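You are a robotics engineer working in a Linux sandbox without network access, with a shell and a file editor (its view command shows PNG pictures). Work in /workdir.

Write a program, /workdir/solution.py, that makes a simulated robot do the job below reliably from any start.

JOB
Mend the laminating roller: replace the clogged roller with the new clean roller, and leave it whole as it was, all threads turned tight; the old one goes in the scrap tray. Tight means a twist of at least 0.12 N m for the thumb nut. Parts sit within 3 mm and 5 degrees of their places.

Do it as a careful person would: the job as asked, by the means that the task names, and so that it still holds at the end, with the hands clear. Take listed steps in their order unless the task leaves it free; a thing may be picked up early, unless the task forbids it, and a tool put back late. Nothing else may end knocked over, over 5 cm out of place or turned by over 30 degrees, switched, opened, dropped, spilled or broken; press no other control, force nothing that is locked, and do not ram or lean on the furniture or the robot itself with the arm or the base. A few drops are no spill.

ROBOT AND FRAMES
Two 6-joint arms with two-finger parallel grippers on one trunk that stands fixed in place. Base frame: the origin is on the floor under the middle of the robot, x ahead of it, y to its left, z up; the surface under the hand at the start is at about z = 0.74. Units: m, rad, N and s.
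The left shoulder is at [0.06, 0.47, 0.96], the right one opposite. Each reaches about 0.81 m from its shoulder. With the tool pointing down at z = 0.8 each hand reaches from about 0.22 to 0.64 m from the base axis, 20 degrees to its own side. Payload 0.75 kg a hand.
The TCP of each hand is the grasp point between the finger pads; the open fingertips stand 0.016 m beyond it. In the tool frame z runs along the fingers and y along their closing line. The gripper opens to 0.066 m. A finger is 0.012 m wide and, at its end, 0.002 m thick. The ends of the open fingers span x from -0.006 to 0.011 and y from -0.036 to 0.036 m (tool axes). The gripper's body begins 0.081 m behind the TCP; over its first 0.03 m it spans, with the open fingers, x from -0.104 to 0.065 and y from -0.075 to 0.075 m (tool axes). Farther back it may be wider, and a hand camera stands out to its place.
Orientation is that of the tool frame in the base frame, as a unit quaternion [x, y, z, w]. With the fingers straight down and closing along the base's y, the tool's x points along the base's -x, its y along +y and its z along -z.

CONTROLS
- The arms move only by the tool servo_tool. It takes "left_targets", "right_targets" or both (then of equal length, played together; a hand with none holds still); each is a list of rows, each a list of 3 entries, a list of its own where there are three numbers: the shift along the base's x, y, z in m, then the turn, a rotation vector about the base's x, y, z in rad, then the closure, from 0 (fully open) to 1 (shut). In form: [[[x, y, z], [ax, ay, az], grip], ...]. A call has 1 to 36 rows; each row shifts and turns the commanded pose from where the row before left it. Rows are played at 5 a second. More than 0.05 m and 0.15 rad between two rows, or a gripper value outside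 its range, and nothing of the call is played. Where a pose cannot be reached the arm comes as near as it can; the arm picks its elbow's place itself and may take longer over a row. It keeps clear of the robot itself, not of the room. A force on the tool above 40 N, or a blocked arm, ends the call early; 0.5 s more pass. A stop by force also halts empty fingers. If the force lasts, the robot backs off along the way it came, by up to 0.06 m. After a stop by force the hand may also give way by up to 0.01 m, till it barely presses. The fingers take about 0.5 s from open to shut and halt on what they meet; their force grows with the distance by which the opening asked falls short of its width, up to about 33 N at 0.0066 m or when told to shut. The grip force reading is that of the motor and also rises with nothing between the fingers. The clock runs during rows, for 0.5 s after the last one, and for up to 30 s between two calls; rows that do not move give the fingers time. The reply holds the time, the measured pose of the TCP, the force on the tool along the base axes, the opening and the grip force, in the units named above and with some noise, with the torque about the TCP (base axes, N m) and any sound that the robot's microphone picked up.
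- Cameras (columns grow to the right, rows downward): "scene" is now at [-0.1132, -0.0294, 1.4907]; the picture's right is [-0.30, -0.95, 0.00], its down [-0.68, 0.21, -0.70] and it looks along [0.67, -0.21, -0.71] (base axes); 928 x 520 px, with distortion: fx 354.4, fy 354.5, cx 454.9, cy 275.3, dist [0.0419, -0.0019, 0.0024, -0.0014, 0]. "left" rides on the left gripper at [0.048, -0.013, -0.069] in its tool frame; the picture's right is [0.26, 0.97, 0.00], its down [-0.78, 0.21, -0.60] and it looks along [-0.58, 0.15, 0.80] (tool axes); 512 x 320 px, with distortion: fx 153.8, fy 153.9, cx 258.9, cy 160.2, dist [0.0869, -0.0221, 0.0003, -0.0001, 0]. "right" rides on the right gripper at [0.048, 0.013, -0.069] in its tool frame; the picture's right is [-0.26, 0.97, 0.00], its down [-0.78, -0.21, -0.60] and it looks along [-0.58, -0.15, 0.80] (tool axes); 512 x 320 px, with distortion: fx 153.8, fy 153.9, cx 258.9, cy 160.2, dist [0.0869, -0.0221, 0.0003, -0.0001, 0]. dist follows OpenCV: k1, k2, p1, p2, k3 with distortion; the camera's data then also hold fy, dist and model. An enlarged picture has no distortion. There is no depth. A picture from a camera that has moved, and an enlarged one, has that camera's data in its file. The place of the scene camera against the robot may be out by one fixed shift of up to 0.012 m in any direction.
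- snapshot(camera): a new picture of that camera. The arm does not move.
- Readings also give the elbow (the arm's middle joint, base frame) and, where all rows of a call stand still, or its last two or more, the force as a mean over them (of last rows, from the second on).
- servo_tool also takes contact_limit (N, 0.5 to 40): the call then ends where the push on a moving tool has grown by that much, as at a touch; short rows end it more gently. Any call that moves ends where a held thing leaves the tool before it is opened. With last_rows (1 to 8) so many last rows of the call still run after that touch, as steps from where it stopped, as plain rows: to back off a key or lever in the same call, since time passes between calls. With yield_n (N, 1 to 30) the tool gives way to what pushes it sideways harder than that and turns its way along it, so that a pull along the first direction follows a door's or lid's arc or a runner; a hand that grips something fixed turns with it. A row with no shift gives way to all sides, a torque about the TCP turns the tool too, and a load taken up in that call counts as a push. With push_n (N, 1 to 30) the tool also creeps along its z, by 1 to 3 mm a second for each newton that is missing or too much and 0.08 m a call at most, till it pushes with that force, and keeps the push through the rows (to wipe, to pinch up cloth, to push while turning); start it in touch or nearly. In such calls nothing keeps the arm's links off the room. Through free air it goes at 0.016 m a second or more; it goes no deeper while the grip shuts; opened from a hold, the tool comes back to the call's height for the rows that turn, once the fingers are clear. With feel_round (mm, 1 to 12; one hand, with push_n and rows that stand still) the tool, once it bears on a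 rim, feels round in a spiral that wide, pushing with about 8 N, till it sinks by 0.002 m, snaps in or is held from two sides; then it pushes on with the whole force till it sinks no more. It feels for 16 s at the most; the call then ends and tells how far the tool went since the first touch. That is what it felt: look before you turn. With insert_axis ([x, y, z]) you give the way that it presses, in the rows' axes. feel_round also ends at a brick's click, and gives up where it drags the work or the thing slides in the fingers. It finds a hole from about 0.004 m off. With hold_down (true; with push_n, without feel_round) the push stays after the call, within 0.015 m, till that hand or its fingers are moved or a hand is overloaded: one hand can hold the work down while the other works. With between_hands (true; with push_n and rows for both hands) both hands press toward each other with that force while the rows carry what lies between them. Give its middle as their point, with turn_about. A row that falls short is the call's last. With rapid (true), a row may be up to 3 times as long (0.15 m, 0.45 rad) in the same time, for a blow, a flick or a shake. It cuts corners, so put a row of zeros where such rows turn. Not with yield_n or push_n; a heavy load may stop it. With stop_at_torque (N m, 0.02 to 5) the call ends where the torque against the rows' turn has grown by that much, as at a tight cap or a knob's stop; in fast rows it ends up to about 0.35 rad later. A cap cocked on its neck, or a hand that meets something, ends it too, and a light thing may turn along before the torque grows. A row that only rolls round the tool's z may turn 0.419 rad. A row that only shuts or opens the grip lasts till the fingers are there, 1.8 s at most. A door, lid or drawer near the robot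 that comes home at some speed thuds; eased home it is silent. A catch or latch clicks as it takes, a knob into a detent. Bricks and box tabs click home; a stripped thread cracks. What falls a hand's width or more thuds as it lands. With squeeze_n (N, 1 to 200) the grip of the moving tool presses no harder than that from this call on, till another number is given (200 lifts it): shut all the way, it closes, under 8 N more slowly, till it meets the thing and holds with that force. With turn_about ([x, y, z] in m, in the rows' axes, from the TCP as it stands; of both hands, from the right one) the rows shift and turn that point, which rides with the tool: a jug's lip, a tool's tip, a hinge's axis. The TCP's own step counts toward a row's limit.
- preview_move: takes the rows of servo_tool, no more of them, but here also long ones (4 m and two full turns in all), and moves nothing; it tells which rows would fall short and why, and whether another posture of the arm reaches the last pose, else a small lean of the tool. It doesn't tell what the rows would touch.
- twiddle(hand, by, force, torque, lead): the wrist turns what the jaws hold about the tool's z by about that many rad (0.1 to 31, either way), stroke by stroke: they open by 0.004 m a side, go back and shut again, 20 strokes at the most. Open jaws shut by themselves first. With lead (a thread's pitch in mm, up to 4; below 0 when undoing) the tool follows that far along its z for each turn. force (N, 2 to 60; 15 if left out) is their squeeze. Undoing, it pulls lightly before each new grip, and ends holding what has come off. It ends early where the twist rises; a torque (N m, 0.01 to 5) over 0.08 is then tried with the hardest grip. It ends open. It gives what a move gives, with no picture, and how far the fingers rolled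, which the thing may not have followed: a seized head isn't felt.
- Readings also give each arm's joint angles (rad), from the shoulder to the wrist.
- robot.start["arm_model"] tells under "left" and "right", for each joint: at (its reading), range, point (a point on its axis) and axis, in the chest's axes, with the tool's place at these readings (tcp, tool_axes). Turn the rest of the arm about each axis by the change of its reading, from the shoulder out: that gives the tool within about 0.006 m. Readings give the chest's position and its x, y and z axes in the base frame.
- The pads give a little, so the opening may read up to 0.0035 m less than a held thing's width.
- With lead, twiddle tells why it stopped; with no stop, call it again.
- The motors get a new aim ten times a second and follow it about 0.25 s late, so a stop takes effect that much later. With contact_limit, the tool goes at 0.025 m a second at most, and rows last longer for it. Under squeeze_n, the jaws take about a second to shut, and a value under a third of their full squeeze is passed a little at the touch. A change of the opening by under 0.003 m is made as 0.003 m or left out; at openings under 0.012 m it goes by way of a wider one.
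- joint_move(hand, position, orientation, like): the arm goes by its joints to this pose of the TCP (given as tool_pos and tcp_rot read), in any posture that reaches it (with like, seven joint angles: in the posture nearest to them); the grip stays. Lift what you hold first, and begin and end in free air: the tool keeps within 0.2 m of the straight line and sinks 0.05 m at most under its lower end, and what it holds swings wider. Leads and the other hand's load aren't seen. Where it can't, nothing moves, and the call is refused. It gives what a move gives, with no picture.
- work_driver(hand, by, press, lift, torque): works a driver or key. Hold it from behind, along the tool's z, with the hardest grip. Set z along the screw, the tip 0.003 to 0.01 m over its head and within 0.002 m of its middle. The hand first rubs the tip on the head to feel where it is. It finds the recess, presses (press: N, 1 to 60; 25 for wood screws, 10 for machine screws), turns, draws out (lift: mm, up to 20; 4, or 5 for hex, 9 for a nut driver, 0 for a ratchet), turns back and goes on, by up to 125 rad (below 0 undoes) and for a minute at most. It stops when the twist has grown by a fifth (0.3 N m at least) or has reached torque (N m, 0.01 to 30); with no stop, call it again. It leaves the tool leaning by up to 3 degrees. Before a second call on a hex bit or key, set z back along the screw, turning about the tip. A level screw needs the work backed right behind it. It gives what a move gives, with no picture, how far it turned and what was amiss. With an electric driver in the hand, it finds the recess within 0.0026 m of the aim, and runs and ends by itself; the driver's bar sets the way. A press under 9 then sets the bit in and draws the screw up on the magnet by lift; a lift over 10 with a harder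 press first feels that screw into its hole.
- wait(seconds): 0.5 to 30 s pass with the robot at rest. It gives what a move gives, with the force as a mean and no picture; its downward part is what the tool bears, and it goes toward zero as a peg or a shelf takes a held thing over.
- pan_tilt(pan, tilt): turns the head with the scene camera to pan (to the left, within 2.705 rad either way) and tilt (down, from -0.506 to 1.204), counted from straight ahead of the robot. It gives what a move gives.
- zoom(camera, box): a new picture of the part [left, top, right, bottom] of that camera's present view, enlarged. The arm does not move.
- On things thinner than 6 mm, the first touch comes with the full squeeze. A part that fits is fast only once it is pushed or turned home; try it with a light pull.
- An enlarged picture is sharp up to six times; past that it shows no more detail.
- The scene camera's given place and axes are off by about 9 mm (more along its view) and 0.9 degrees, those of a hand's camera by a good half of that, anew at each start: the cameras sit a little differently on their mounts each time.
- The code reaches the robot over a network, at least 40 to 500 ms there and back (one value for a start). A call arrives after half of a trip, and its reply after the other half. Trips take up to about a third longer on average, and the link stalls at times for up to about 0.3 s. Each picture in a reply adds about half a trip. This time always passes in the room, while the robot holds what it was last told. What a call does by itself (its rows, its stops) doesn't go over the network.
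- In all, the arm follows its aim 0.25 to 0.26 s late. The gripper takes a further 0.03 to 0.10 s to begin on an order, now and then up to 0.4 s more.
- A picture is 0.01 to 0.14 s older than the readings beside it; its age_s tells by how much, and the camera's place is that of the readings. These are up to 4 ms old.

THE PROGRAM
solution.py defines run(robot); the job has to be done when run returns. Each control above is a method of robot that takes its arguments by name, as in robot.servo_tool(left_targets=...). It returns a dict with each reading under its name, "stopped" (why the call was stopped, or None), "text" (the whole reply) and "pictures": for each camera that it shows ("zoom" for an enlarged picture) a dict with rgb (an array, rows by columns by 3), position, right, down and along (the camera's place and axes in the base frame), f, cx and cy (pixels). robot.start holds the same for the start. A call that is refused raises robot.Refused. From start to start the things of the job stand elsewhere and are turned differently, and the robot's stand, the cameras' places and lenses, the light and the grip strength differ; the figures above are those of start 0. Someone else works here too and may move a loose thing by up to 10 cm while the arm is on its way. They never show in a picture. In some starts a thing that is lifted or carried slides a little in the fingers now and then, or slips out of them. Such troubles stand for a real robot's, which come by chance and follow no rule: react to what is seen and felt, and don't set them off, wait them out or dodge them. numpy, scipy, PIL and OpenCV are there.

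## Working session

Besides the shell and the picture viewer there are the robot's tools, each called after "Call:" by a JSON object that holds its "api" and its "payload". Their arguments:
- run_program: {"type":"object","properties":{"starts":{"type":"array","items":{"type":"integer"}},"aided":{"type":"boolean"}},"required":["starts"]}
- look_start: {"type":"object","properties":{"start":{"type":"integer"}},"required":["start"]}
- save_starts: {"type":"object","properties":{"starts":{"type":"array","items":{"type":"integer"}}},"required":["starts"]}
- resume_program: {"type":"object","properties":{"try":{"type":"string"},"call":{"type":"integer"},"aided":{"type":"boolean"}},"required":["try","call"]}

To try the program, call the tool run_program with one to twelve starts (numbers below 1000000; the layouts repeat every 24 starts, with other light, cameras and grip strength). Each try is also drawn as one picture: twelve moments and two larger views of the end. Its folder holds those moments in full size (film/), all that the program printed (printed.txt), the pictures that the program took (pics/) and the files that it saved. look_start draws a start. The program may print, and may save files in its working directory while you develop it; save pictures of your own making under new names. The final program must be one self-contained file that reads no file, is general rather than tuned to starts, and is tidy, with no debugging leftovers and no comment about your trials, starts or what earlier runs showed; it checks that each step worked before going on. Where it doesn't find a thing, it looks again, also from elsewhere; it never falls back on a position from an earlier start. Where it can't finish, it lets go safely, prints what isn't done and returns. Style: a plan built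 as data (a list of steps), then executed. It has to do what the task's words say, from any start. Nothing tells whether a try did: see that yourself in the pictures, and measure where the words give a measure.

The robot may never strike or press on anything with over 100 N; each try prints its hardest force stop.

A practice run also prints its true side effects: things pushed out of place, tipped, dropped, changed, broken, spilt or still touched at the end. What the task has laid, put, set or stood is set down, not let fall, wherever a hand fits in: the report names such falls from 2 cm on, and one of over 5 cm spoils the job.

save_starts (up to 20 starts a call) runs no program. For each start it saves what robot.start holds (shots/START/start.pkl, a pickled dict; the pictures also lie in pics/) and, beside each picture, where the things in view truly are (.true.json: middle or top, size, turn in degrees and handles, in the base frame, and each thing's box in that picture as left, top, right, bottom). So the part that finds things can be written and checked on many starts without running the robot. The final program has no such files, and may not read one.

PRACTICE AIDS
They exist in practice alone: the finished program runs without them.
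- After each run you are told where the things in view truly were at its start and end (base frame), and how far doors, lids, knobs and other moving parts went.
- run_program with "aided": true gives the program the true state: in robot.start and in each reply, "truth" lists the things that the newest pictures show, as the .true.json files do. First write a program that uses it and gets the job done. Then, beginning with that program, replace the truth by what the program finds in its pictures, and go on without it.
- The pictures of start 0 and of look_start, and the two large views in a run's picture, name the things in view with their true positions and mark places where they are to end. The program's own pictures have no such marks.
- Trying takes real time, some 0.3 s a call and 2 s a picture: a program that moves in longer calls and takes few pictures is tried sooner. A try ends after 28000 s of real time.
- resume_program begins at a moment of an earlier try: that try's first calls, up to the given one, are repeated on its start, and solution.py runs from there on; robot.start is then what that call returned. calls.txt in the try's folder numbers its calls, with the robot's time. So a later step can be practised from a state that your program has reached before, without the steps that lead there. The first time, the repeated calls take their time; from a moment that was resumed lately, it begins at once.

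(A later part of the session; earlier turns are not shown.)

```bash
cd /workdir; sed -n 381,700p src/p7_job.py; cat src/debug.py
```

```text
        return False

    def nut_catches(self):
        """Give the carried nut one stroke and try whether it has caught its thread."""
        arm = self.nut_arm
        arm.roll(2 * STROKE, advance=PITCH)
        arm.push(0.004 * Z)
        if self.nut_is_fast():
            return True
        arm.roll(-2 * STROKE)
        return False

    def nut_pose(self, nut, end):
        """The tool pose that grips the nut at one end of the wrist's stroke."""
        side = (tool(self.nut_arm.bearing(self.room.axle)) @ turn_z(end * STROKE))[:, 1]
        return pose_for(TURNING_HOLD, Part(nut.top, Z), side)

    def reach_nut(self):
        """Bring the open fingers round the nut on the axle."""
        arm = self.use(self.nut_arm)
        arm.lean = self.nut_lean
        arm.jaws(OPEN)
        pos, rot = self.nut_pose(self.thread, -1)
        if norm(arm.pose()[0] - pos) > 0.015:
            self.travel(arm, pos + 0.03 * Z, rot)
        nut = self.sight(arm, LOOKS[NUT], moved(self.thread, 0.003 * Z), 0.008)
        if nut is None:
            self.room.forget(NUT)
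            raise Trouble("the nut does not show on the axle")
        arm.move(*self.nut_pose(nut, -1))
        return nut

    def regrip_nut(self, nut, end):
        """Swing the open fingers to one end of the stroke and shut them on the nut; give the nut as seen."""
        arm = self.nut_arm
        arm.jaws(AJAR)
        arm.roll(inverse(arm.hand, *arm.as_read(*self.nut_pose(nut, end)))[5] - arm.joints()[5])
        nut = self.sight(arm, LOOKS[NUT], Part(nut.top, Z), 0.005, lean=0.02) or nut
        arm.settle(*self.nut_pose(nut, end))
        arm.jaws(SHUT)
        if not arm.gripping():
            raise Trouble("the fingers missed the nut")
        return nut

    def unscrew(self, nut):
        """Undo the nut stroke by stroke, until a light pull lifts it off."""
        arm = self.nut_arm
        for _ in range(14):
            nut = self.regrip_nut(nut, 1)
            arm.roll(-2 * STROKE)
            pos, rot = arm.pose()
            if not self.nut_is_fast():
                arm.load, arm.hold = NUT, TURNING_HOLD
                self.room.forget(NUT)
                arm.move(pos + 0.04 * Z, rot)
                self.regard(arm)
                return
        raise Trouble("the nut does not come off")

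    def drive_nut(self, gap, running):
        """One stroke of screwing on, slower as the twist rises.  True once the nut is tight."""
        arm, turned, pressed = self.nut_arm, 0.0, 0.0
        quick = 1.3 if gap > 0.0025 else 0.26
        step = quick if gap > 0.0025 else 0.07
        while turned + step < 2 * STROKE + 0.01:
            arm.roll(step, advance=step * PITCH / (2 * np.pi))
            turned += step
            twist = arm.reading("moment")[2]
            extra = twist - np.median(running)
            pressed = pressed + step if extra > 0.14 and step < quick else 0.0
            if extra > TIGHT or pressed > 0.5:
                return True
            if extra < 0.06:
                running.append(twist)
            step = min(2 * step, quick) if extra < 0.06 else 0.05
        return False

    # -- the steps of the plan

    def survey(self):
        for arm in self.arms:
            arm.park()
            arm.closure = OPEN
            arm.play([arm.aim] * 2, squeeze_n=200)
            arm.parked = True
        for pan in (0.0, -0.4, 0.4):
            try:
                self.face(pan)
                self.look()
            except Trouble:
                continue
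            if self.room.tray:
                return
        raise Trouble("the laminating roller and the scrap tray are not both in view")

    def sight_seated_nut(self, arm, guess, doubt):
        """Measure the nut, and learn how the hand leans from the upright roller under it."""
        nut = self.sight(arm, LOOKS[NUT], guess, doubt)
        if nut is None:
            raise Trouble("the hand's camera does not show the nut")
        whole = self.sight(arm, NUT_ON_ROLLER, nut, 0.002, swings=grid(span(0.06, 0.03), span(0.06, 0.03), [0]))
        if whole and norm(whole.top - nut.top) < 0.003:
            pos, rot = arm.pose()
            arm.plumb(rot.T @ whole.axis)
            nut = moved(moved(whole, -rot.T @ pos, rot.T), *arm.pose())
        return Part(nut.top, Z)

    def measure_thread(self):
        arm = self.nut_arm = min(self.arms, key=lambda arm: norm(SHOULDER[arm.hand] - self.room.axle))
        nut = self.room.seat(NUT)
        pos, rot = self.nut_pose(nut, 0)
        self.travel(arm, pos + 0.05 * Z, rot)
        self.calibrate(arm)
        for doubt, above in ((0.04, 0.03), (0.008, 0.006), (0.004, 0)):
            nut = self.sight_seated_nut(arm, nut, doubt)
            if above:
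                pos, rot = self.nut_pose(nut, -1)
                arm.move(pos + above * Z, rot)
        self.thread, self.nut_lean = nut, arm.lean
        arm.offset = (nut.top[2] - NUT_TOP) * Z
        error = level(nut.top - self.room.axle)
        self.camera_shift += error
        self.camera.place = self.camera.place + error
        self.room.shift(error)

    def take_nut_off(self):
        if NUT in self.room.mounted:
            self.unscrew(self.reach_nut())
        if self.nut_arm.load:
            self.look()
            self.place(self.nut_arm, lambda: self.spots(self.nut_arm))

    def tray_merit(self, arm, hold):
        stance = Space(self.room, OLD).stance(arm.hand, hold, self.tray_goals(hold))
        return stance and stance.score

    def tray_goals(self, hold):
        return tray_spots(self.room, upright=0 < -hold.axis[0] < 0.8)

    def pull_old_roller_off(self):
        """Pull the roller off with a grip that also suits the clean one, noting where it leaves the axle."""
        if OLD not in self.room.mounted:
            return
        self.look()
        choices = []
        for arm, hold in product(self.arms, STANDING_HOLDS):
            stance = Space(self.room, at_axle=True).stance(arm.hand, hold, [self.room.seat(OLD)], lift=0.1)
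            if stance:
                clean = self.room.parts.get(NEW)
                pick = clean and is_standing(clean) and Space(self.room, NEW).stance(arm.hand, hold, [clean])
                later = [-3 if merit is None else merit for merit in (pick.score if pick else None, self.tray_merit(arm, hold))]
                choices.append((stance.score + 0.5 * sum(later) - abs(hold.axis[0] + 0.53), arm, hold, stance))
        if not choices:
            raise Trouble("no hand can get at the clogged roller")
        _, arm, hold, stance = max(choices, key=lambda choice: choice[0])
        seated = self.grip(arm, OLD, hold, stance)
        arm.offset = seated.top - stance.part.top
        self.regard(arm, fine=True)
        if norm(np.cross(arm.hold.top - hold.top + 0.03 * (hold.axis - arm.hold.axis), hold.axis)) > 0.0035:
            arm.eye.trust = min(arm.eye.trust, 0.75)
            self.leave_on_axle(arm, "the clogged roller is not in the middle of the fingers")
        arm.plumb(arm.hold.axis)
        pos, rot = arm.pose()
        tip_height = moved(arm.hold, pos, rot).top[2] + AXLE_TIP - SEAT - ROLLER_LENGTH
        self.roller_arm, self.roller_hold, self.roller_side, self.roller_lean = arm, hold, rot[:, 1], arm.lean
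        self.axle_tip = at_height(seated.top, tip_height)
        for rise in (0.025, 0.05, 0.072, 0.09, 0.11):
            arm.move(pos + rise * Z, rot, step=0.006, learn=False)
            if arm.pose()[0][2] < pos[2] + rise - 0.014:
                arm.move(pos + 0.004 * Z, rot, step=0.006, learn=False)
                self.leave_on_axle(arm, "the clogged roller sticks on the axle")
            if rise == 0.072:
                self.regard(arm, fine=True)
                self.axle_tip = at_height(below_top(moved(arm.hold, *arm.pose()), ROLLER_LENGTH), tip_height)

    def leave_on_axle(self, arm, reason):
        self.room.mount(arm.load)
        arm.jaws(OPEN)
        raise Trouble(reason)

    def old_roller_in_tray(self):
        part = self.room.parts.get(OLD)
        return part is not None and self.room.in_tray(below_top(part, ROLLER_LENGTH / 2))

    def scrap_old_roller(self):
        if not self.carrier():
            self.find(OLD)
        if not self.old_roller_in_tray():
            arm = self.fetch(OLD, self.tray_merit)
            self.place(arm, lambda: self.tray_goals(arm.hold))
            self.look()
        if not self.old_roller_in_tray():
            raise Trouble("the clogged roller is not in the tray")

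    def roller_merit(self, arm, hold):
        return 0 if arm is self.roller_arm and alike(hold, self.roller_hold, 0.14) else None

    def nut_merit(self, arm, hold):
        """The nut has to sit square and deep in the fingers; each new grip makes the hand a little less choosy."""
        deep = norm(hold.top - TURNING_HOLD.top) < min(0.005 + 0.0002 * self.regrips, 0.008)
        return 0 if arm is self.nut_arm and slant(hold) < 0.2 and deep else None

    def put_clean_roller_on(self):
        arm = self.roller_arm
        seat = Part(self.axle_tip + (SEAT + ROLLER_LENGTH - AXLE_TIP) * Z, Z)
        if NEW not in self.room.mounted:
            self.fetch(NEW, self.roller_merit)
            arm.lean = self.roller_lean
            self.feed(arm, self.axle_tip, self.roller_side, 0.006, self.roller_merit, self.roller_is_on)
            self.slide_roller_down()
            self.room.mount(NEW)
            self.let_go(arm)
        self.use(arm).lean = self.roller_lean
        pos, rot = pose_for(self.roller_hold, seat, self.roller_side)
        self.travel(arm, pos + way_out(rot), rot)
        seen = self.sight(arm, LOOKS[NEW], seat, 0.01)
        if seen is None or norm(seen.top - seat.top) > 0.01:
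            self.room.forget(NEW)
            raise Trouble("the clean roller does not show on its seat")

    def screw_nut_on(self):
        arm = self.nut_arm
        if NUT in self.room.mounted:
            nut = self.reach_nut()
        else:
            self.fetch(NUT, self.nut_merit)
            arm.lean = self.nut_lean
            tip = self.thread.top + (AXLE_TIP - NUT_TOP) * Z
            self.feed(arm, tip, self.nut_pose(self.thread, -1)[1][:, 1], 0.011, self.nut_merit, self.nut_catches)
            nut = moved(arm.hold, *arm.pose())
            self.room.mount(NUT)
        running, was_tight = [0.07], False
        for stroke in range(18):
            nut = self.regrip_nut(nut, -1)
            gap = nut.top[2] - self.thread.top[2]
            tight = self.drive_nut(0 if was_tight else gap, running)
            if tight and was_tight and gap < 0.0035:
                self.let_go(arm)
                return
            if (tight and was_tight) or (stroke > 7 and gap > 0.0035):
                break
            was_tight = tight
        self.unscrew(nut)
        raise Trouble("the nut did not run down its thread")

    def clear_and_check(self):
        for arm in self.arms:
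            self.park(arm)
        self.look()
        if not self.old_roller_in_tray():
            self.scrap_old_roller()
            for arm in self.arms:
                self.park(arm)

    # -- when a step fails

    def recover(self):
        """Let go of what is not being carried, withdraw, and see whether a part that was lost is on the axle."""
        for arm in self.arms:
            if arm.load and arm.gripping():
                pos, rot = arm.pose()
                arm.move(at_height(pos, max(pos[2], TRANSIT)), rot, step=0.008)
                self.regard(arm)
            elif not arm.parked and self.room.axle is not None:
                self.let_go(arm)
                self.park(arm)
        lost = set(KINDS) - set(self.room.parts)
        if lost and self.room.axle is not None and not self.carrier():
            self.room.view = self.picture()
            for name in filter(self.room.on_axle, lost):
                self.room.mount(name)

    def give_up(self):
        arm = self.carrier()
        if arm:
            self.place(arm, lambda: self.spots(arm))
        self.recover()


PLAN = [
    ("look over the bench", Job.survey),
    ("measure the nut on the axle", Job.measure_thread),
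    ("unscrew the thumb nut and lay it aside", Job.take_nut_off),
    ("pull the clogged roller off the axle", Job.pull_old_roller_off),
    ("set the clogged roller down in the scrap tray", Job.scrap_old_roller),
    ("slide the clean roller on the axle", Job.put_clean_roller_on),
    ("screw the thumb nut on and tighten it", Job.screw_nut_on),
    ("clear the hands and check the work", Job.clear_and_check),
]


def attempt(action, job):
    """Carry out an action; True if it worked."""
    try:
        action(job)
        return True
    except Exception as trouble:
        print(f"Trouble: {trouble}.")
        return False


def carry_out(action, job):
    for _ in range(TRIES):
        if attempt(action, job):
            return True
        attempt(Job.recover, job) or attempt(Job.recover, job)
    return False


def run(robot):
    job = Job(robot)
    for index, (_, action) in enumerate(PLAN):
        if not carry_out(action, job):
            carry_out(Job.give_up, job)
            print("Not done: " + "; ".join(title for title, _ in PLAN[index:]) + ".")
            return
    print("Done: the clean roller is on, its nut is tight and the clogged roller is in the scrap tray.")


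# ======================================================================= DEBUG
import pickle as _pk, time as _time, traceback as _tb, sys as _sys
np.set_printoptions(precision=1, suppress=True, linewidth=200)
_S = dict(calls=0, fits=0, log=None, job=None)
def _log(*a):
    if _S['log'] is None: _S['log'] = open('log.txt', 'w')
    print(*a, file=_S['log'], flush=True)
def _say(*a):
    print(*a); _log('##', *a)
_call = Link.__call__
def _c(self, control, **k):
    r = _call(self, control, **k); _S['calls'] += 1
    h = 'left' if 'left_targets' in k else 'right' if 'right_targets' in k else k.get('hand')
    if h:
        f = [x.name for x in _tb.extract_stack()[:-1] if x.name not in ('play', 'play_joints', 'follow', '_w', '<lambda>')][-2:]
        _log(_S['calls'], '%.0f' % r['clock'], h[0], '/'.join(f), np.array(r[h+'_tool_pos'])*1000, 'F', r[h+'_ft_force'], 'Mz', r[h+'_moment'][2], 'w', r[h+'_gripper_width'], r['stopped'] or '',
             [l for l in r['text'].split('\n') if any(w in l for w in ('sound', 'heard', 'crack', 'thud', 'click'))] or '')
    return r
Link.__call__ = _c
_meas = Eye.measure; _view = Eye.view; _fit = fit_outline
def _v(self, *a, **k):
    v = _view(self, *a, **k); _S.setdefault('views', []).append(v); return v
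Eye.view = _v
def fit_outline(*a):
    r = _fit(*a); _S.setdefault('agree', {})[r[0].top.tobytes()] = r[1]; return r
def _m(self, looks, guess, doubt, **k):
    _S['views'] = []; _S['agree'] = {}; r = _meas(self, looks, guess, doubt, **k); _S['fits'] += 1; n = _S['fits']
    _pk.dump(dict(pics=[dict(rgb=v.rgb, f=v.f, cx=v.centre[0], cy=v.centre[1]) for v in _S['views']], place=self.place, axes=self.axes, bench=self.bench, hand=self.hand,
                  width=self.width(), colours=looks.colours, whole=looks is WHOLE_NUT, guess=tuple(guess), doubt=doubt, k=k, r=r and tuple(r)), open(f'fit{n:03d}.pkl', 'wb'))
    _log('  fit', n, looks.colours, 'off', r and (r.top-guess.top)*1000, 'top', r and r.top*1000, 'axis', r and r.axis*57.3, 'foot', r and below_top(r, .075 if looks.length > .01 else .014)*1000, 'agree %.2f' % (_S['agree'].get(r.top.tobytes(), 0) if r else 0))
    return r
Eye.measure = _m
_rest = Eye.nut_at_rest; _bf = best_fit
def best_fit(*a):
    r = _bf(*a); _S.setdefault('merits', []).append('%.2f' % r[0]); return r
def _r(self, middle, up, doubt):
    _S['views'] = []; _S['merits'] = []; r = _rest(self, middle, up, doubt); _S['fits'] += 1; n = _S['fits']
    _pk.dump(dict(pics=[dict(rgb=v.rgb, f=v.f, cx=v.centre[0], cy=v.centre[1]) for v in _S['views']], place=self.place, axes=self.axes, bench=self.bench, hand=self.hand,
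                  width=self.width(), colours=('brass',), whole=True, middle=middle, up=up, doubt=doubt, r=r and tuple(r)), open(f'fit{n:03d}.pkl', 'wb'))
    _log('  rest', n, _S['merits'], r and ((below_top(r, .004)-middle)*1000, 'tilt %.0f' % (57.3*np.arccos(np.clip(r.axis@up, -1, 1)))))
    return r
Eye.nut_at_rest = _r
_cal = Eye.calibrate
def _k(self):
    _cal(self); _log('  calib', self.hand, '%.2f' % self.trust, self.place*1000)
Eye.calibrate = _k
_upd = Room.update
def _u(self, view, held=None):
    _S['looks'] = _S.get('looks', 0)+1
    _pk.dump(dict(rgb=view.rgb, f=view.f, cx=view.centre[0], cy=view.centre[1], place=view.place, axes=view.axes, bench=view.bench, hidden=view.hidden.copy()), open(f"look{_S['looks']:02d}.pkl", 'wb'))
    r = _upd(self, view, held)
    _log('  look', _S['looks'], 'axle', self.axle[:2]*1000, 'tray', self.tray and self.tray.middle[:2]*1000, 'stand', self.stand and self.stand.middle[:2]*1000,
         {n[:5]+('' if n in r else '?'): (below_top(p, KINDS[n].length/2)*1000).round().tolist() for n, p in self.parts.items() if n not in self.mounted})
    return r
Room.update = _u
def _wrap(name, show):
    f = getattr(Job, name)
    def _w(self, *a, **k):
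        _log('>', name); r = f(self, *a, **k); m = show(self, a, r)
        if m: _log('  <', name, *m)
        return r
    setattr(Job, name, _w)
_wrap('sight', lambda s, a, r: r and (r.top*1000, 'lean', a[0].lean*57.3))
_wrap('feel_down', lambda s, a, r: ('aim', a[1]*1000, 'touch', None if r is None else (r-a[1])*1000, 'end', (a[0].pose()[0]-a[1])*1000))
_wrap('sight_axle', lambda s, a, r: ('moved', (r-a[1])*1000))
_wrap('slide_roller_down', lambda s, a, r: None)
_wrap('lower', lambda s, a, r: ('above %.1f' % (r*1000),))
_wrap('grip', lambda s, a, r: (a[0].hand, a[1], 'tilt %.2f' % np.arctan2(-a[2].axis[0], -a[2].axis[2]), 'axis', a[3].part.axis*57.3, 'ok' if r else 'REPLAN', 'score %.2f' % a[3].score, 'q', a[0].joints()*57.3, 'offset', a[0].offset*1000))
_rg = Job.regrip_nut
def _rn(self, nut, end):
    nut = _rg(self, nut, end); arm = self.nut_arm
    if end < 0 and NEW in self.room.mounted and _S.setdefault('bias', 0) < 2:
        _S['bias'] += 1; pos, rot = arm.pose()
        a = arm.eye.measure(LOOKS[NUT], moved(nut, -rot.T @ pos, rot.T), 0.005)
        b = a and arm.eye.measure(LOOKS[NEW], moved(Part(at_height(nut.top, self.thread.top[2] - .015), Z), -rot.T @ pos, rot.T), 0.004, lean=0.02, behind=cylinder(a, NUT_HEAD))
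        if b: _log('  BIAS roller-nut', rot.T @ level(rot @ (b.top - a.top)) * 1000, 'nut', a.top * 1000, 'dz', (b.top - a.top)[2] * 1000)
    return nut
Job.regrip_nut = _rn
_fd = Job.feel_down
def _f(self, *a): _S['hops'] = _S.get('hops', 0)+1; return _fd(self, *a)
Job.feel_down = _f
_feed = Job.feed
def _fe(self, arm, tip, *a):
    _S['hops'] = 0; _feed(self, arm, tip, *a)
    _say('  fed', arm.load, 'hops', _S['hops'], 'foot-tip', (below_top(moved(arm.hold, *arm.pose()), KINDS[arm.load].length)-tip)*1000)
Job.feed = _fe
def attempt(action, job):
    try:
        action(job); return True
    except Trouble as t:
        _say('TROUBLE in', action.__name__, 'call', _S['calls'], ':', t); return False
    except Exception:
        _say('EXCEPTION', _tb.format_exc()[-900:]); return False
def run(robot):
    t0 = _time.time(); first = 0
    if RESUME:
        d = _pk.load(open('/workdir/runs/%s/step%d.pkl' % RESUME[:2], 'rb')); first = RESUME[1]
        job = _thaw(d['job']); job.link.robot = robot; _upgrade(job); _S['calls'] = d['calls']
        if len(RESUME) > 2:
            job.link.state = robot.start
            for a in job.arms: a.load = None; a.closure = OPEN; a.park()
            job.room.forget(RESUME[2])
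    else: job = Job(robot)
    for index, (title, action) in list(enumerate(PLAN))[first:]:
        job.link.robot = None; _pk.dump(dict(job=_freeze(job), calls=_S['calls']), open(f'step{index}.pkl', 'wb')); job.link.robot = robot
        _log('#### step', index, title, 'call', _S['calls'])
        if index == STOP: return
        try: ok = carry_out(action, job)
        except Exception: _say(_tb.format_exc()); return
        if not ok:
            carry_out(Job.give_up, job); _say('NOT DONE', title); return
    _say('DONE', 'calls', _S['calls'], 'sim %.0f' % job.link.state['clock'], 'real %.0f' % (_time.time()-t0))
def _upgrade(job):
    job.regrips = getattr(job, 'regrips', 0)
    if len(job.room.green) != len(CELLS):
        g = np.zeros(MAP.shape[:2], bool); g[:, 20:131] = job.room.green.reshape(-1, 111); job.room.green = g.ravel()
import io as _io
class _P(_pk.Pickler):
    def persistent_id(self, o):
        return o.__name__ if isinstance(o, type) and globals().get(o.__name__) is o and o.__module__ == Job.__module__ else None
class _U(_pk.Unpickler):
    def persistent_load(self, n): return globals()[n]
def _freeze(o):
    b = _io.BytesIO(); _P(b).dump(o); return b.getvalue()
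def _thaw(b): return _U(_io.BytesIO(b)).load()
```

```bash
cd /workdir; grep -n "TROUBLE\|#### step" runs/038_start89/log.txt | head -40; sed -n '/^35[5-9] /,/^38[0-5] /p' runs/038_start89/log.txt | head -70 | cut -c1-200
```

```text
1:#### step 0 look over the bench call 0
9:#### step 1 measure the nut on the axle call 9
33:#### step 2 unscrew the thumb nut and lay it aside call 22
128:## TROUBLE in take_nut_off call 98 : stopped in row 5 (left hand): the held thing left the tool; the commanded pose is now the measured one
139:## TROUBLE in take_nut_off call 107 : the nut does not show on the axle
145:#### step 3 pull the clogged roller off the axle call 113
176:#### step 4 set the clogged roller down in the scrap tray call 139
196:#### step 5 slide the clean roller on the axle call 156
261:#### step 6 screw the thumb nut on and tighten it call 208
322:## TROUBLE in screw_nut_on call 261 : nothing bears the thumb nut
339:## TROUBLE in screw_nut_on call 276 : nothing bears the thumb nut
356:## TROUBLE in screw_nut_on call 291 : nothing bears the thumb nut
373:## TROUBLE in screw_nut_on call 306 : nothing bears the thumb nut
390:## TROUBLE in screw_nut_on call 321 : nothing bears the thumb nut
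407:## TROUBLE in screw_nut_on call 336 : nothing bears the thumb nut
424:## TROUBLE in screw_nut_on call 351 : nothing bears the thumb nut
441:## TROUBLE in screw_nut_on call 366 : nothing bears the thumb nut
451:## TROUBLE in screw_nut_on call 375 : servo_tool was refused: row 1 steps farther than a row can; nothing moved
452:## TROUBLE in recover call 375 : servo_tool was refused: row 1 steps farther than a row can; nothing moved
453:## TROUBLE in recover call 375 : servo_tool was refused: row 1 steps farther than a row can; nothing moved
454:## TROUBLE in screw_nut_on call 375 : servo_tool was refused: row 1 steps farther than a row can; nothing moved
455:## TROUBLE in recover call 375 : servo_tool was refused: row 1 steps farther than a row can; nothing moved
456:## TROUBLE in recover call 375 : servo_tool was refused: row 1 steps farther than a row can; nothing moved
457:## TROUBLE in screw_nut_on call 375 : servo_tool was refused: row 1 steps farther than a row can; nothing moved
458:## TROUBLE in recover call 375 : servo_tool was refused: row 1 steps farther than a row can; nothing moved
459:## TROUBLE in recover call 375 : servo_tool was refused: row 1 steps farther than a row can; nothing moved
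460:## TROUBLE in screw_nut_on call 375 : servo_tool was refused: row 1 steps farther than a row can; nothing moved
461:## TROUBLE in recover call 375 : servo_tool was refused: row 1 steps farther than a row can; nothing moved
462:## TROUBLE in recover call 375 : servo_tool was refused: row 1 steps farther than a row can; nothing moved
463:## TROUBLE in screw_nut_on call 375 : servo_tool was refused: row 1 steps farther than a row can; nothing moved
464:## TROUBLE in recover call 375 : servo_tool was refused: row 1 steps farther than a row can; nothing moved
465:## TROUBLE in recover call 375 : servo_tool was refused: row 1 steps farther than a row can; nothing moved
466:## TROUBLE in screw_nut_on call 375 : servo_tool was refused: row 1 steps farther than a row can; nothing moved
467:## TROUBLE in recover call 375 : servo_tool was refused: row 1 steps farther than a row can; nothing moved
468:## TROUBLE in recover call 375 : servo_tool was refused: row 1 steps farther than a row can; nothing moved
469:## TROUBLE in screw_nut_on call 375 : servo_tool was refused: row 1 steps farther than a row can; nothing moved
470:## TROUBLE in recover call 375 : servo_tool was refused: row 1 steps farther than a row can; nothing moved
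471:## TROUBLE in recover call 375 : servo_tool was refused: row 1 steps farther than a row can; nothing moved
472:## TROUBLE in give_up call 375 : servo_tool was refused: row 1 steps farther than a row can; nothing moved
473:## TROUBLE in recover call 375 : servo_tool was refused: row 1 steps farther than a row can; nothing moved
355 711 r travel/move [260.7 -93.8 831.2] F [3.2, 6.3, -3.7] Mz 0.05 w 0.022  
356 714 r place/move [278.9 -98.7 790.3] F [2.8, 6.3, -3.1] Mz 0.04 w 0.022  
> lower
357 717 r lower/move [280.2 -96.  784.2] F [3.1, 6.8, -2.4] Mz 0.0 w 0.022  
358 719 r lower/move [281.1 -96.5 780.4] F [2.2, 2.5, -1.6] Mz 0.06 w 0.022  
359 722 r lower/move [280.7 -98.1 775.7] F [4.5, 7.8, -4.7] Mz 0.04 w 0.022  
360 724 r lower/move [280.9 -98.2 773.5] F [0.8, 3.0, -2.1] Mz 0.02 w 0.022  
361 727 r lower/move [280.8 -99.  769.7] F [2.9, 7.3, -2.8] Mz 0.02 w 0.022  
362 729 r lower/move [280.8 -99.1 766.4] F [3.8, 7.7, -3.3] Mz 0.06 w 0.022  
363 732 r lower/move [281.3 -98.7 766.3] F [2.6, 6.3, -3.5] Mz -0.02 w 0.022  
364 734 r lower/move [281.2 -99.9 761.2] F [3.1, 5.8, -2.2] Mz 0.01 w 0.022  
365 737 r lower/move [282.4 -99.9 760. ] F [4.2, 7.7, -1.1] Mz 0.06 w 0.022  
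366 740 r lower/move [282.7 -98.8 760. ] F [3.4, 5.6, 0.8] Mz 0.09 w 0.022  
## TROUBLE in screw_nut_on call 366 : nothing bears the thumb nut
367 746 r recover/move [254.6 -97.4 926.4] F [3.1, 7.6, -0.7] Mz 0.06 w 0.022  
368 752 r travel/move [ 253.2 -108.8  835. ] F [3.1, 7.5, -2.6] Mz 0.0 w 0.022  
  look 16 axle [420.1  11.9] tray [345.3 133.5] stand [512.1 133.9] {'clogg': [356.0, 140.0, 778.0]}
370 758 r travel/move [ 257.9 -106.1  846.4] F [-0.5, -2.5, -0.2] Mz 0.04 w 0.022  
371 759 r travel/move [ 259.1 -104.9  850.3] F [-2.3, -5.2, -0.6] Mz 0.05 w 0.022  
372 760 r travel/move [ 259.2 -104.3  851. ] F [-1.5, -4.9, 0.5] Mz 0.04 w 0.022  
373 761 r travel/move [ 261.2 -102.2  852.3] F [-2.7, -6.5, 0.3] Mz -0.01 w 0.022  
374 762 r travel/move [ 261.9 -101.9  852.7] F [-0.9, -6.2, 0.6] Mz 0.02 w 0.022  
375 762 r travel/move [ 261.7 -101.7  852.7] F [-2.7, -7.1, 0.5] Mz 0.04 w 0.022  
## TROUBLE in screw_nut_on call 375 : servo_tool was refused: row 1 steps farther than a row can; nothing moved
## TROUBLE in recover call 375 : servo_tool was refused: row 1 steps farther than a row can; nothing moved
## TROUBLE in recover call 375 : servo_tool was refused: row 1 steps farther than a row can; nothing moved
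## TROUBLE in screw_nut_on call 375 : servo_tool was refused: row 1 steps farther than a row can; nothing moved
## TROUBLE in recover call 375 : servo_tool was refused: row 1 steps farther than a row can; nothing moved
## TROUBLE in recover call 375 : servo_tool was refused: row 1 steps farther than a row can; nothing moved
## TROUBLE in screw_nut_on call 375 : servo_tool was refused: row 1 steps farther than a row can; nothing moved
## TROUBLE in recover call 375 : servo_tool was refused: row 1 steps farther than a row can; nothing moved
## TROUBLE in recover call 375 : servo_tool was refused: row 1 steps farther than a row can; nothing moved
## TROUBLE in screw_nut_on call 375 : servo_tool was refused: row 1 steps farther than a row can; nothing moved
## TROUBLE in recover call 375 : servo_tool was refused: row 1 steps farther than a row can; nothing moved
## TROUBLE in recover call 375 : servo_tool was refused: row 1 steps farther than a row can; nothing moved
## TROUBLE in screw_nut_on call 375 : servo_tool was refused: row 1 steps farther than a row can; nothing moved
## TROUBLE in recover call 375 : servo_tool was refused: row 1 steps farther than a row can; nothing moved
## TROUBLE in recover call 375 : servo_tool was refused: row 1 steps farther than a row can; nothing moved
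## TROUBLE in screw_nut_on call 375 : servo_tool was refused: row 1 steps farther than a row can; nothing moved
## TROUBLE in recover call 375 : servo_tool was refused: row 1 steps farther than a row can; nothing moved
## TROUBLE in recover call 375 : servo_tool was refused: row 1 steps farther than a row can; nothing moved
## TROUBLE in screw_nut_on call 375 : servo_tool was refused: row 1 steps farther than a row can; nothing moved
## TROUBLE in recover call 375 : servo_tool was refused: row 1 steps farther than a row can; nothing moved
## TROUBLE in recover call 375 : servo_tool was refused: row 1 steps farther than a row can; nothing moved
## TROUBLE in give_up call 375 : servo_tool was refused: row 1 steps farther than a row can; nothing moved
## TROUBLE in recover call 375 : servo_tool was refused: row 1 steps farther than a row can; nothing moved
## TROUBLE in recover call 375 : servo_tool was refused: row 1 steps farther than a row can; nothing moved
## TROUBLE in give_up call 375 : servo_tool was refused: row 1 steps farther than a row can; nothing moved
## TROUBLE in recover call 375 : servo_tool was refused: row 1 steps farther than a row can; nothing moved
## TROUBLE in recover call 375 : servo_tool was refused: row 1 steps farther than a row can; nothing moved
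## TROUBLE in give_up call 375 : servo_tool was refused: row 1 steps farther than a row can; nothing moved
## TROUBLE in recover call 375 : servo_tool was refused: row 1 steps farther than a row can; nothing moved
## TROUBLE in recover call 375 : servo_tool was refused: row 1 steps farther than a row can; nothing moved
## TROUBLE in give_up call 375 : servo_tool was refused: row 1 steps farther than a row can; nothing moved
## TROUBLE in recover call 375 : servo_tool was refused: row 1 steps farther than a row can; nothing moved
## TROUBLE in recover call 375 : servo_tool was refused: row 1 steps farther than a row can; nothing moved
## TROUBLE in give_up call 375 : servo_tool was refused: row 1 steps farther than a row can; nothing moved
## TROUBLE in recover call 375 : servo_tool was refused: row 1 steps farther than a row can; nothing moved
## TROUBLE in recover call 375 : servo_tool was refused: row 1 steps farther than a row can; nothing moved
## TROUBLE in give_up call 375 : servo_tool was refused: row 1 steps farther than a row can; nothing moved
## TROUBLE in recover call 375 : servo_tool was refused: row 1 steps farther than a row can; nothing moved
## TROUBLE in recover call 375 : servo_tool was refused: row 1 steps farther than a row can; nothing moved
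## TROUBLE in give_up call 375 : servo_tool was refused: row 1 steps farther than a row can; nothing moved
## TROUBLE in recover call 375 : servo_tool was refused: row 1 steps farther than a row can; nothing moved
## TROUBLE in recover call 375 : servo_tool was refused: row 1 steps farther than a row can; nothing moved
## TROUBLE in give_up call 375 : servo_tool was refused: row 1 steps farther than a row can; nothing moved
## TROUBLE in recover call 375 : servo_tool was refused: row 1 steps farther than a row can; nothing moved
## TROUBLE in recover call 375 : servo_tool was refused: row 1 steps farther than a row can; nothing moved
## TROUBLE in give_up call 375 : servo_tool was refused: row 1 steps farther than a row can; nothing moved
## TROUBLE in recover call 375 : servo_tool was refused: row 1 steps farther than a row can; nothing moved
```

```bash
cd /workdir; ls dev; cat dev/fits.py; cat dev/ed.py; cat dev/summ.py
```

```text
arm.py
axl.py
base.py
calib.py
chain.py
desc.py
e1.py
e10.py
e11.py
e12.py
e13.py
e14.py
e15.py
e2.py
e3.py
e4.py
e5.py
e6.py
e7.py
e8.py
e9.py
ecc.py
ed.py
fitfinger.py
fits.py
gap.py
inhand.py
kin.py
plot.py
pull.py
reachmap.py
rel.py
rest.py
rest2.py
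restcheck.py
restpics.py
roommap.py
seated.py
story.py
summ.py
tight.py
vis.py
vis2.py
"""replay saved fits: from dev.fits import *"""
import pickle,glob,sys,time
exec(''.join(open('/workdir/src/'+f).read() for f in ('p1_geometry.py','p2_view.py','p3_eye.py')))
np.set_printoptions(precision=1,suppress=True,linewidth=200)
class L:
    def __init__(s,d): s.d=d; s.i=0; s.state={d['hand']+'_gripper_width':d['width']}
    def zoom(s,*a):
        p=s.d['pics'][min(s.i,len(s.d['pics'])-1)]; s.i+=1; return p
def looks_of(d):
    c=d['colours']
    if d.get('whole'): return WHOLE_NUT
    if c[0]=='brass': return NUT_ON_ROLLER if len(c)>1 else LOOKS[NUT]
    return LOOKS[OLD] if c[0]=='resin' else LOOKS[NEW]
def eye_of(d):
    e=Eye(L(d),d['hand']); e.place,e.axes,e.bench=d['place'],d['axes'],d['bench']; return e
def replay(f,guess=None,**kk):
    d=pickle.load(open(f,'rb')); e=eye_of(d); k=dict(d['k']); k.update(kk)
    if len(d['pics'])<3: k.pop('fine',None)
    return d,e,e.measure(looks_of(d),guess or Part(*d['guess']),d['doubt'],**k)
def draw(d,parts,i=0,hidden=True,gamma=.7):
    e=eye_of(d); v=View(d['pics'][i],e.place,e.axes,e.bench); e.without_fingers(v)
    im=(255*(v.rgb/255.)**gamma).astype(np.uint8).copy()
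    if hidden: im[v.hidden>0,2]=110
    for r,col in zip(parts,((0,255,0),(255,0,0),(255,255,0))):
        if r is None: continue
        P,_,ok=outline(looks_of(d).lines,Part(*r),v.place)
        for p in v.project(P[ok]): cv2.circle(im,(int(p[0]*16),int(p[1]*16)),14,col,-1,cv2.LINE_AA,4)
    return im,v
def save(ims,cols,path='/tmp/p.png',w=None):
    if w: ims=[cv2.resize(i,(w,int(w*i.shape[0]/i.shape[1])),interpolation=cv2.INTER_AREA) for i in ims]
    ims=list(ims)+[np.zeros_like(ims[0])]*(-len(ims)%cols)
    cv2.imwrite(path,np.vstack([np.hstack(ims[i:i+cols]) for i in range(0,len(ims),cols)])[:,:,::-1])
def edit(name, *pairs):
    p='/workdir/src/'+name; s=open(p).read()
    for old,new in pairs:
        if isinstance(old,tuple):
            a=s.index(old[0]); b=s.index(old[1],a+1) if old[1] else len(s); s=s[:a]+new+s[b:]
        else:
            assert s.count(old)==1,(s.count(old),old); s=s.replace(old,new)
    open(p,'w').write(s)
import sys,glob,re
for f in sorted(glob.glob(f'runs/{sys.argv[1]}_*/log.txt')):
    t=open(f).read()
    print(f.split('/')[1], [l[3:110] for l in t.split('\n') if l.startswith('## ') ])
```

```bash
cd /workdir; sed -n '261,322p' runs/038_start89/log.txt | cut -c1-230; sed -n '366,376p' runs/038_start89/calls.txt | cut -c1-300; ls runs/038_start89 | head -80 | tr '\n' ' '
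```

```text
#### step 6 screw the thumb nut on and tighten it call 208
  look 6 axle [420.1  11.9] tray [348.1 133.8] stand [513.3 133.2] {'thumb': [493.0, -61.0, 747.0], 'clogg': [356.0, 139.0, 778.0]}
> grip
210 383 l travel/move [409.2  24.2 930.5] F [-2.0, 2.7, -0.3] Mz 0.02 w 0.0471  
211 389 l travel/move [ 330.2  471.1 1121.5] F [0.2, 0.0, 0.2] Mz -0.03 w 0.0471  
212 391 l travel/move [ 330.6  469.6 1119.7] F [0.9, -0.8, -0.2] Mz 0.02 w 0.0471  
213 392 l park/park [ 328.2  468.5 1113.6] F [-2.8, -0.6, -2.4] Mz 0.03 w 0.0471  
214 394 r grip/jaws [ 329.9 -470.  1115.7] F [0.4, -0.2, 0.5] Mz 0.01 w 0.0361  
215 400 r travel/move [495.3 -72.8 927. ] F [-1.8, -2.6, 0.6] Mz 0.01 w 0.0361  
216 403 r travel/move [493.9 -69.4 818.5] F [-4.8, -3.8, 0.5] Mz -0.01 w 0.0361  
  calib right 0.94 [ 41.8  16.6 -61.9]
  rest 30 ['1.22', '1.17', '0.94', '1.16'] (array([-9.5, -7.5,  0.8]), 'tilt 180')
  < grip right thumb nut tilt 0.30 axis [ 0.   0.  57.3] REPLAN score 0.04 q [ 37.6  52.6  53.8  16.6  66.8 -69.1] offset [0. 0. 0.]
  look 7 axle [420.1  11.9] tray [345.3 133.5] stand [513.3 133.2] {'thumb': [497.0, -62.0, 747.0], 'clogg': [356.0, 139.0, 778.0]}
> grip
222 410 r grip/jaws [494.9 -68.9 818.8] F [1.0, 1.4, 0.6] Mz 0.05 w 0.0361  
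223 413 r travel/move [495.3 -68.1 927. ] F [5.3, 5.0, 1.5] Mz 0.1 w 0.0361  
224 421 r travel/move [512.2 -86.9 930.4] F [-7.8, -3.9, -1.1] Mz 0.0 w 0.0361  
225 422 r travel/move [513.3 -85.7 930. ] F [7.2, 3.4, 0.0] Mz -0.03 w 0.0361  
226 424 r travel/move [509.8 -85.5 822. ] F [7.7, 5.5, -1.3] Mz -0.03 w 0.0361  
  rest 31 ['1.26', '1.08', '0.78', '1.30'] (array([12.4, 12.5, -3.7]), 'tilt 180')
228 429 r grip/move [513.3 -59.4 805. ] F [1.2, 0.4, 0.7] Mz 0.05 w 0.0361  
> sight
  fit 32 ('brass',) off [ 1.8 -1.2 -1.2] top [-13.6  -5.8  54.2] axis [-28.8  -4.1  49.4] foot [-6.5 -4.8 42.2] agree 0.94
  < sight [500.6 -47.7 751.5] lean [0. 0. 0.]
230 432 r grip/move [509.6 -55.2 783. ] F [-1.9, -1.2, 2.0] Mz -0.02 w 0.0361  
> sight
  fit 33 ('brass',) off [ 0.7  1.8 -3.7] top [-6.2 -2.6 28.8] axis [-29.3  -3.2  49.1] foot [ 1.  -1.8 16.8] agree 0.78
  < sight [502.9 -47.9 755.1] lean [0. 0. 0.]
232 433 r grip/settle [506.  -56.5 773.5] F [-3.5, -2.4, 3.5] Mz 0.05 w 0.0361  
233 434 r grip/settle [504.9 -56.6 770.2] F [-8.3, -5.2, 2.9] Mz 0.03 w 0.0361  
234 436 r grip/settle [503.8 -56.6 769.8] F [-12.5, -8.3, 4.3] Mz -0.02 w 0.0361  
235 437 r grip/settle [504.  -56.7 770.5] F [-12.2, -8.1, 4.0] Mz 0.01 w 0.0361  
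236 438 r grip/settle [505.4 -55.5 768.3] F [-1.5, -1.1, 1.7] Mz 0.0 w 0.0361  
237 440 r grip/settle [503.3 -56.5 768. ] F [-11.9, -8.4, 3.3] Mz 0.01 w 0.0361  
238 442 r grip/settle [505.2 -56.8 771.1] F [-12.1, -8.5, 3.9] Mz 0.01 w 0.0361  
239 442 r grip/settle [506.1 -56.1 772.8] F [-13.3, -8.0, 3.4] Mz 0.0 w 0.0361  
240 444 r grip/settle [503.  -56.5 766.8] F [-7.3, -5.5, 3.1] Mz 0.01 w 0.0361  
241 446 r grip/settle [504.6 -56.2 770.9] F [-11.3, -7.7, 3.0] Mz 0.02 w 0.0361  
242 447 r grip/settle [506.4 -55.4 774.6] F [-4.7, -3.8, 4.0] Mz 0.04 w 0.0361  
243 449 r grip/settle [503.1 -57.1 767.7] F [-11.7, -7.1, 4.2] Mz 0.01 w 0.0361  
244 451 r grip/jaws [503.4 -56.8 768. ] F [-10.1, -5.1, 2.7] Mz -0.04 w 0.022  
  < grip right thumb nut tilt 2.59 axis [ -0.    0.  -57.3] ok score -0.51 q [33.  69.5 34.2 32.6 77.4 82.1] offset [ 0.   0.  15.1]
245 453 r pick/move [501.9 -59.8 802.7] F [1.1, 1.2, -1.0] Mz 0.07 w 0.022  
246 458 r travel/move [501.5 -61.6 927.2] F [5.4, 3.2, -0.7] Mz 0.09 w 0.022  
247 461 r travel/move [300.  -65.4 919.1] F [3.3, 6.7, -1.2] Mz 0.09 w 0.022  
248 464 r travel/move [273.8 -68.2 844.2] F [2.6, 7.4, -1.9] Mz -0.01 w 0.022  
  look 8 axle [420.1  11.9] tray [345.3 133.5] stand [513.3 133.2] {'clogg?': [356.0, 139.0, 778.0]}
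250 469 r travel/move [279.2 -71.4 849.1] F [-0.4, -1.5, 0.7] Mz 0.01 w 0.022  
251 472 r place/move [284.7 -91.9 788.4] F [0.4, -2.7, 0.6] Mz 0.01 w 0.022  
> lower
252 474 r lower/move [ 273.3 -104.8  777. ] F [1.2, 6.3, -2.6] Mz 0.05 w 0.022  
253 475 r lower/move [ 273.  -105.3  774.2] F [0.4, 1.9, -1.0] Mz -0.06 w 0.022  
254 477 r lower/move [ 273.2 -105.   772.4] F [0.7, -0.1, -1.6] Mz 0.0 w 0.022  
255 479 r lower/move [ 273.6 -104.3  769.9] F [0.8, 2.4, -1.1] Mz -0.07 w 0.022  
256 480 r lower/move [ 273.6 -105.1  764.5] F [3.1, 4.1, -1.9] Mz -0.04 w 0.022  
257 482 r lower/move [ 273.6 -105.4  763.5] F [0.3, 3.0, -1.1] Mz -0.05 w 0.022  
258 484 r lower/move [ 273.4 -105.6  758.9] F [2.0, 6.2, -1.1] Mz -0.02 w 0.022  
259 486 r lower/move [ 273.7 -104.7  759.9] F [-1.6, -6.0, 1.0] Mz -0.02 w 0.022  
260 487 r lower/move [ 274.1 -104.3  758.8] F [0.9, 3.6, 3.5] Mz -0.05 w 0.022  
261 489 r lower/move [ 274.1 -104.   758.6] F [-2.6, -7.0, 5.1] Mz 0.04 w 0.022  
## TROUBLE in screw_nut_on call 261 : nothing bears the thumb nut
366 739.9 s servo_tool
367 746.3 s servo_tool
368 752.2 s servo_tool
369 752.5 s zoom
370 757.8 s servo_tool
371 758.7 s servo_tool
372 759.7 s servo_tool
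373 760.6 s servo_tool
374 761.6 s servo_tool
375 762.5 s servo_tool
calls.txt film film.png fit001.pkl fit002.pkl fit003.pkl fit004.pkl fit005.pkl fit006.pkl fit007.pkl fit008.pkl fit009.pkl fit010.pkl fit011.pkl fit012.pkl fit013.pkl fit014.pkl fit015.pkl fit016.pkl fit017.pkl fit018.pkl fit019.pkl fit020.pkl fit021.pkl fit022.pkl fit023.pkl fit024.pkl fit025.pkl fit026.pkl fit027.pkl fit028.pkl fit029.pkl fit030.pkl fit031.pkl fit032.pkl fit033.pkl log.txt look01.pkl look02.pkl look03.pkl look04.pkl look05.pkl look06.pkl look07.pkl look08.pkl look09.pkl look10.pkl look11.pkl look12.pkl look13.pkl look14.pkl look15.pkl look16.pkl pics printed.txt solution.py step0.pkl step1.pkl step2.pkl step3.pkl step4.pkl step5.pkl step6.pkl 
```

```bash
cd /workdir; cp -r src src_038; cat > solution.py <<'E'
def run(robot):
    print(robot.start["text"][:1800])
E
```

```text
(no output)
```

Call:
{"api": "resume_program", "payload": {"try": "038_start89", "call": 371}}

```text
start 89: the program ran to its end; ended at 759 s after 0 calls; force stops 0; side effects: lr nut is still touched; picture: runs/039_start89/film.png
truly, at the start (base frame, m): clean roller middle [0.305, -0.056, 0.777], turned -62.0 degrees; thumb nut middle [0.425, 0.02, 0.853], turned -90.0 degrees; clogged roller middle [0.425, 0.02, 0.807], turned -90.0 degrees; scrap top [0.35, 0.14, 0.744], turned -90.0 degrees; scrap tray middle [0.35, 0.14, 0.756], turned -90.0 degrees; roller stand middle [0.515, 0.14, 0.755], turned -90.0 degrees; silicone cup middle [0.305, -0.44, 0.77], turned -90.0 degrees; gasket middle [0.465, -0.405, 0.749], turned -90.0 degrees; roller leaflet middle [0.701, 0.026, 0.873], turned -92.0 degrees
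truly, at the end (base frame, m): clean roller middle [0.425, 0.02, 0.807], turned -75.0 degrees; thumb nut middle [0.265, -0.121, 0.844], turned -87.0 degrees; clogged roller middle [0.358, 0.144, 0.781], turned -34.0 degrees; scrap top [0.35, 0.14, 0.744], turned -90.0 degrees; scrap tray middle [0.35, 0.14, 0.756], turned -90.0 degrees; rag middle [0.569, 0.649, 0.963], its own corners [[0.403, 0.818, 0.964], [0.401, 0.495, 0.963], [0.724, 0.486, 0.964], [0.726, 0.81, 0.963]], 100% lying open; silicone cup middle [0.305, -0.44, 0.77], turned -90.0 degrees; top tool chest drawer middle [0.469, 0.7, 0.872], slid to 0.0 (shut 0.0, open 0.375); roller stand middle [0.515, 0.14, 0.755], turned -90.0 degrees; gasket middle [0.465, -0.405, 0.749], turned -90.0 degrees; second tool chest drawer middle [0.469, 0.7, 0.779], slid to 0.0 (shut 0.0, open 0.375); roller leaflet middle [0.701, 0.026, 0.873], turned -92.0 degrees
truly, parts that move: top tool chest drawer slides from 0 (shut) to 375 (open) mm: 0 at the start, 0 to 0 on the way, 0 at the end; second tool chest drawer slides from 0 (shut) to 375 (open) mm: 0 at the start, 0 to 0 on the way, 0 at the end
clock: 758.7
left_tool_pos: [0.3298, 0.4702, 1.1153]
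left_tcp_rot: [0.002, 1.0, 0.001, -0.007]
left_ft_force: [-0.2, 0.2, 0.0]
left_moment: [0.03, -0.01, 0.01]
left_gripper_width: 0.0471
left_finger_force: 0.0
left_joint angles: [0.0, -0.272, 0.0, 1.674, -0.002, 1.752, -0.005]
left_elbow: [0.0371, 0.47, 1.265]
right_tool_pos: [0.2592, -0.1051, 0.8502]
right_tcp_rot: [0.728, 0.546, -0.244, 0.336]
right_ft_force: [-1.3, -5.5, -0.4]
right_moment: [0.09, 0.06, 0.01]
right_gripper_width: 0.022
right_finger_force: 33.1
right_joint angles: [1.206, 0.918, 0.0, 1.04, -0.311, 1.983, 3.056]
right_elbow: [0.1579, -0.2129, 1.095]
right hand out of reach, approached as far as the arm can: row 1 (row 1: joint 6 at its end (1 is at the shoulder); short by 0.002 m and 0.052 rad)
right joints allow a turn about the tool's z of: [0.0, -6.109]
chest position: [0.0001, -0.0001, 0.9601]
chest axes: [[1.0, 0.0, 0.0], [0.0, 1.0, 0.0], [0.0, 0.0, 1.0]]
head pan, tilt: [0.0, 0.878]
```

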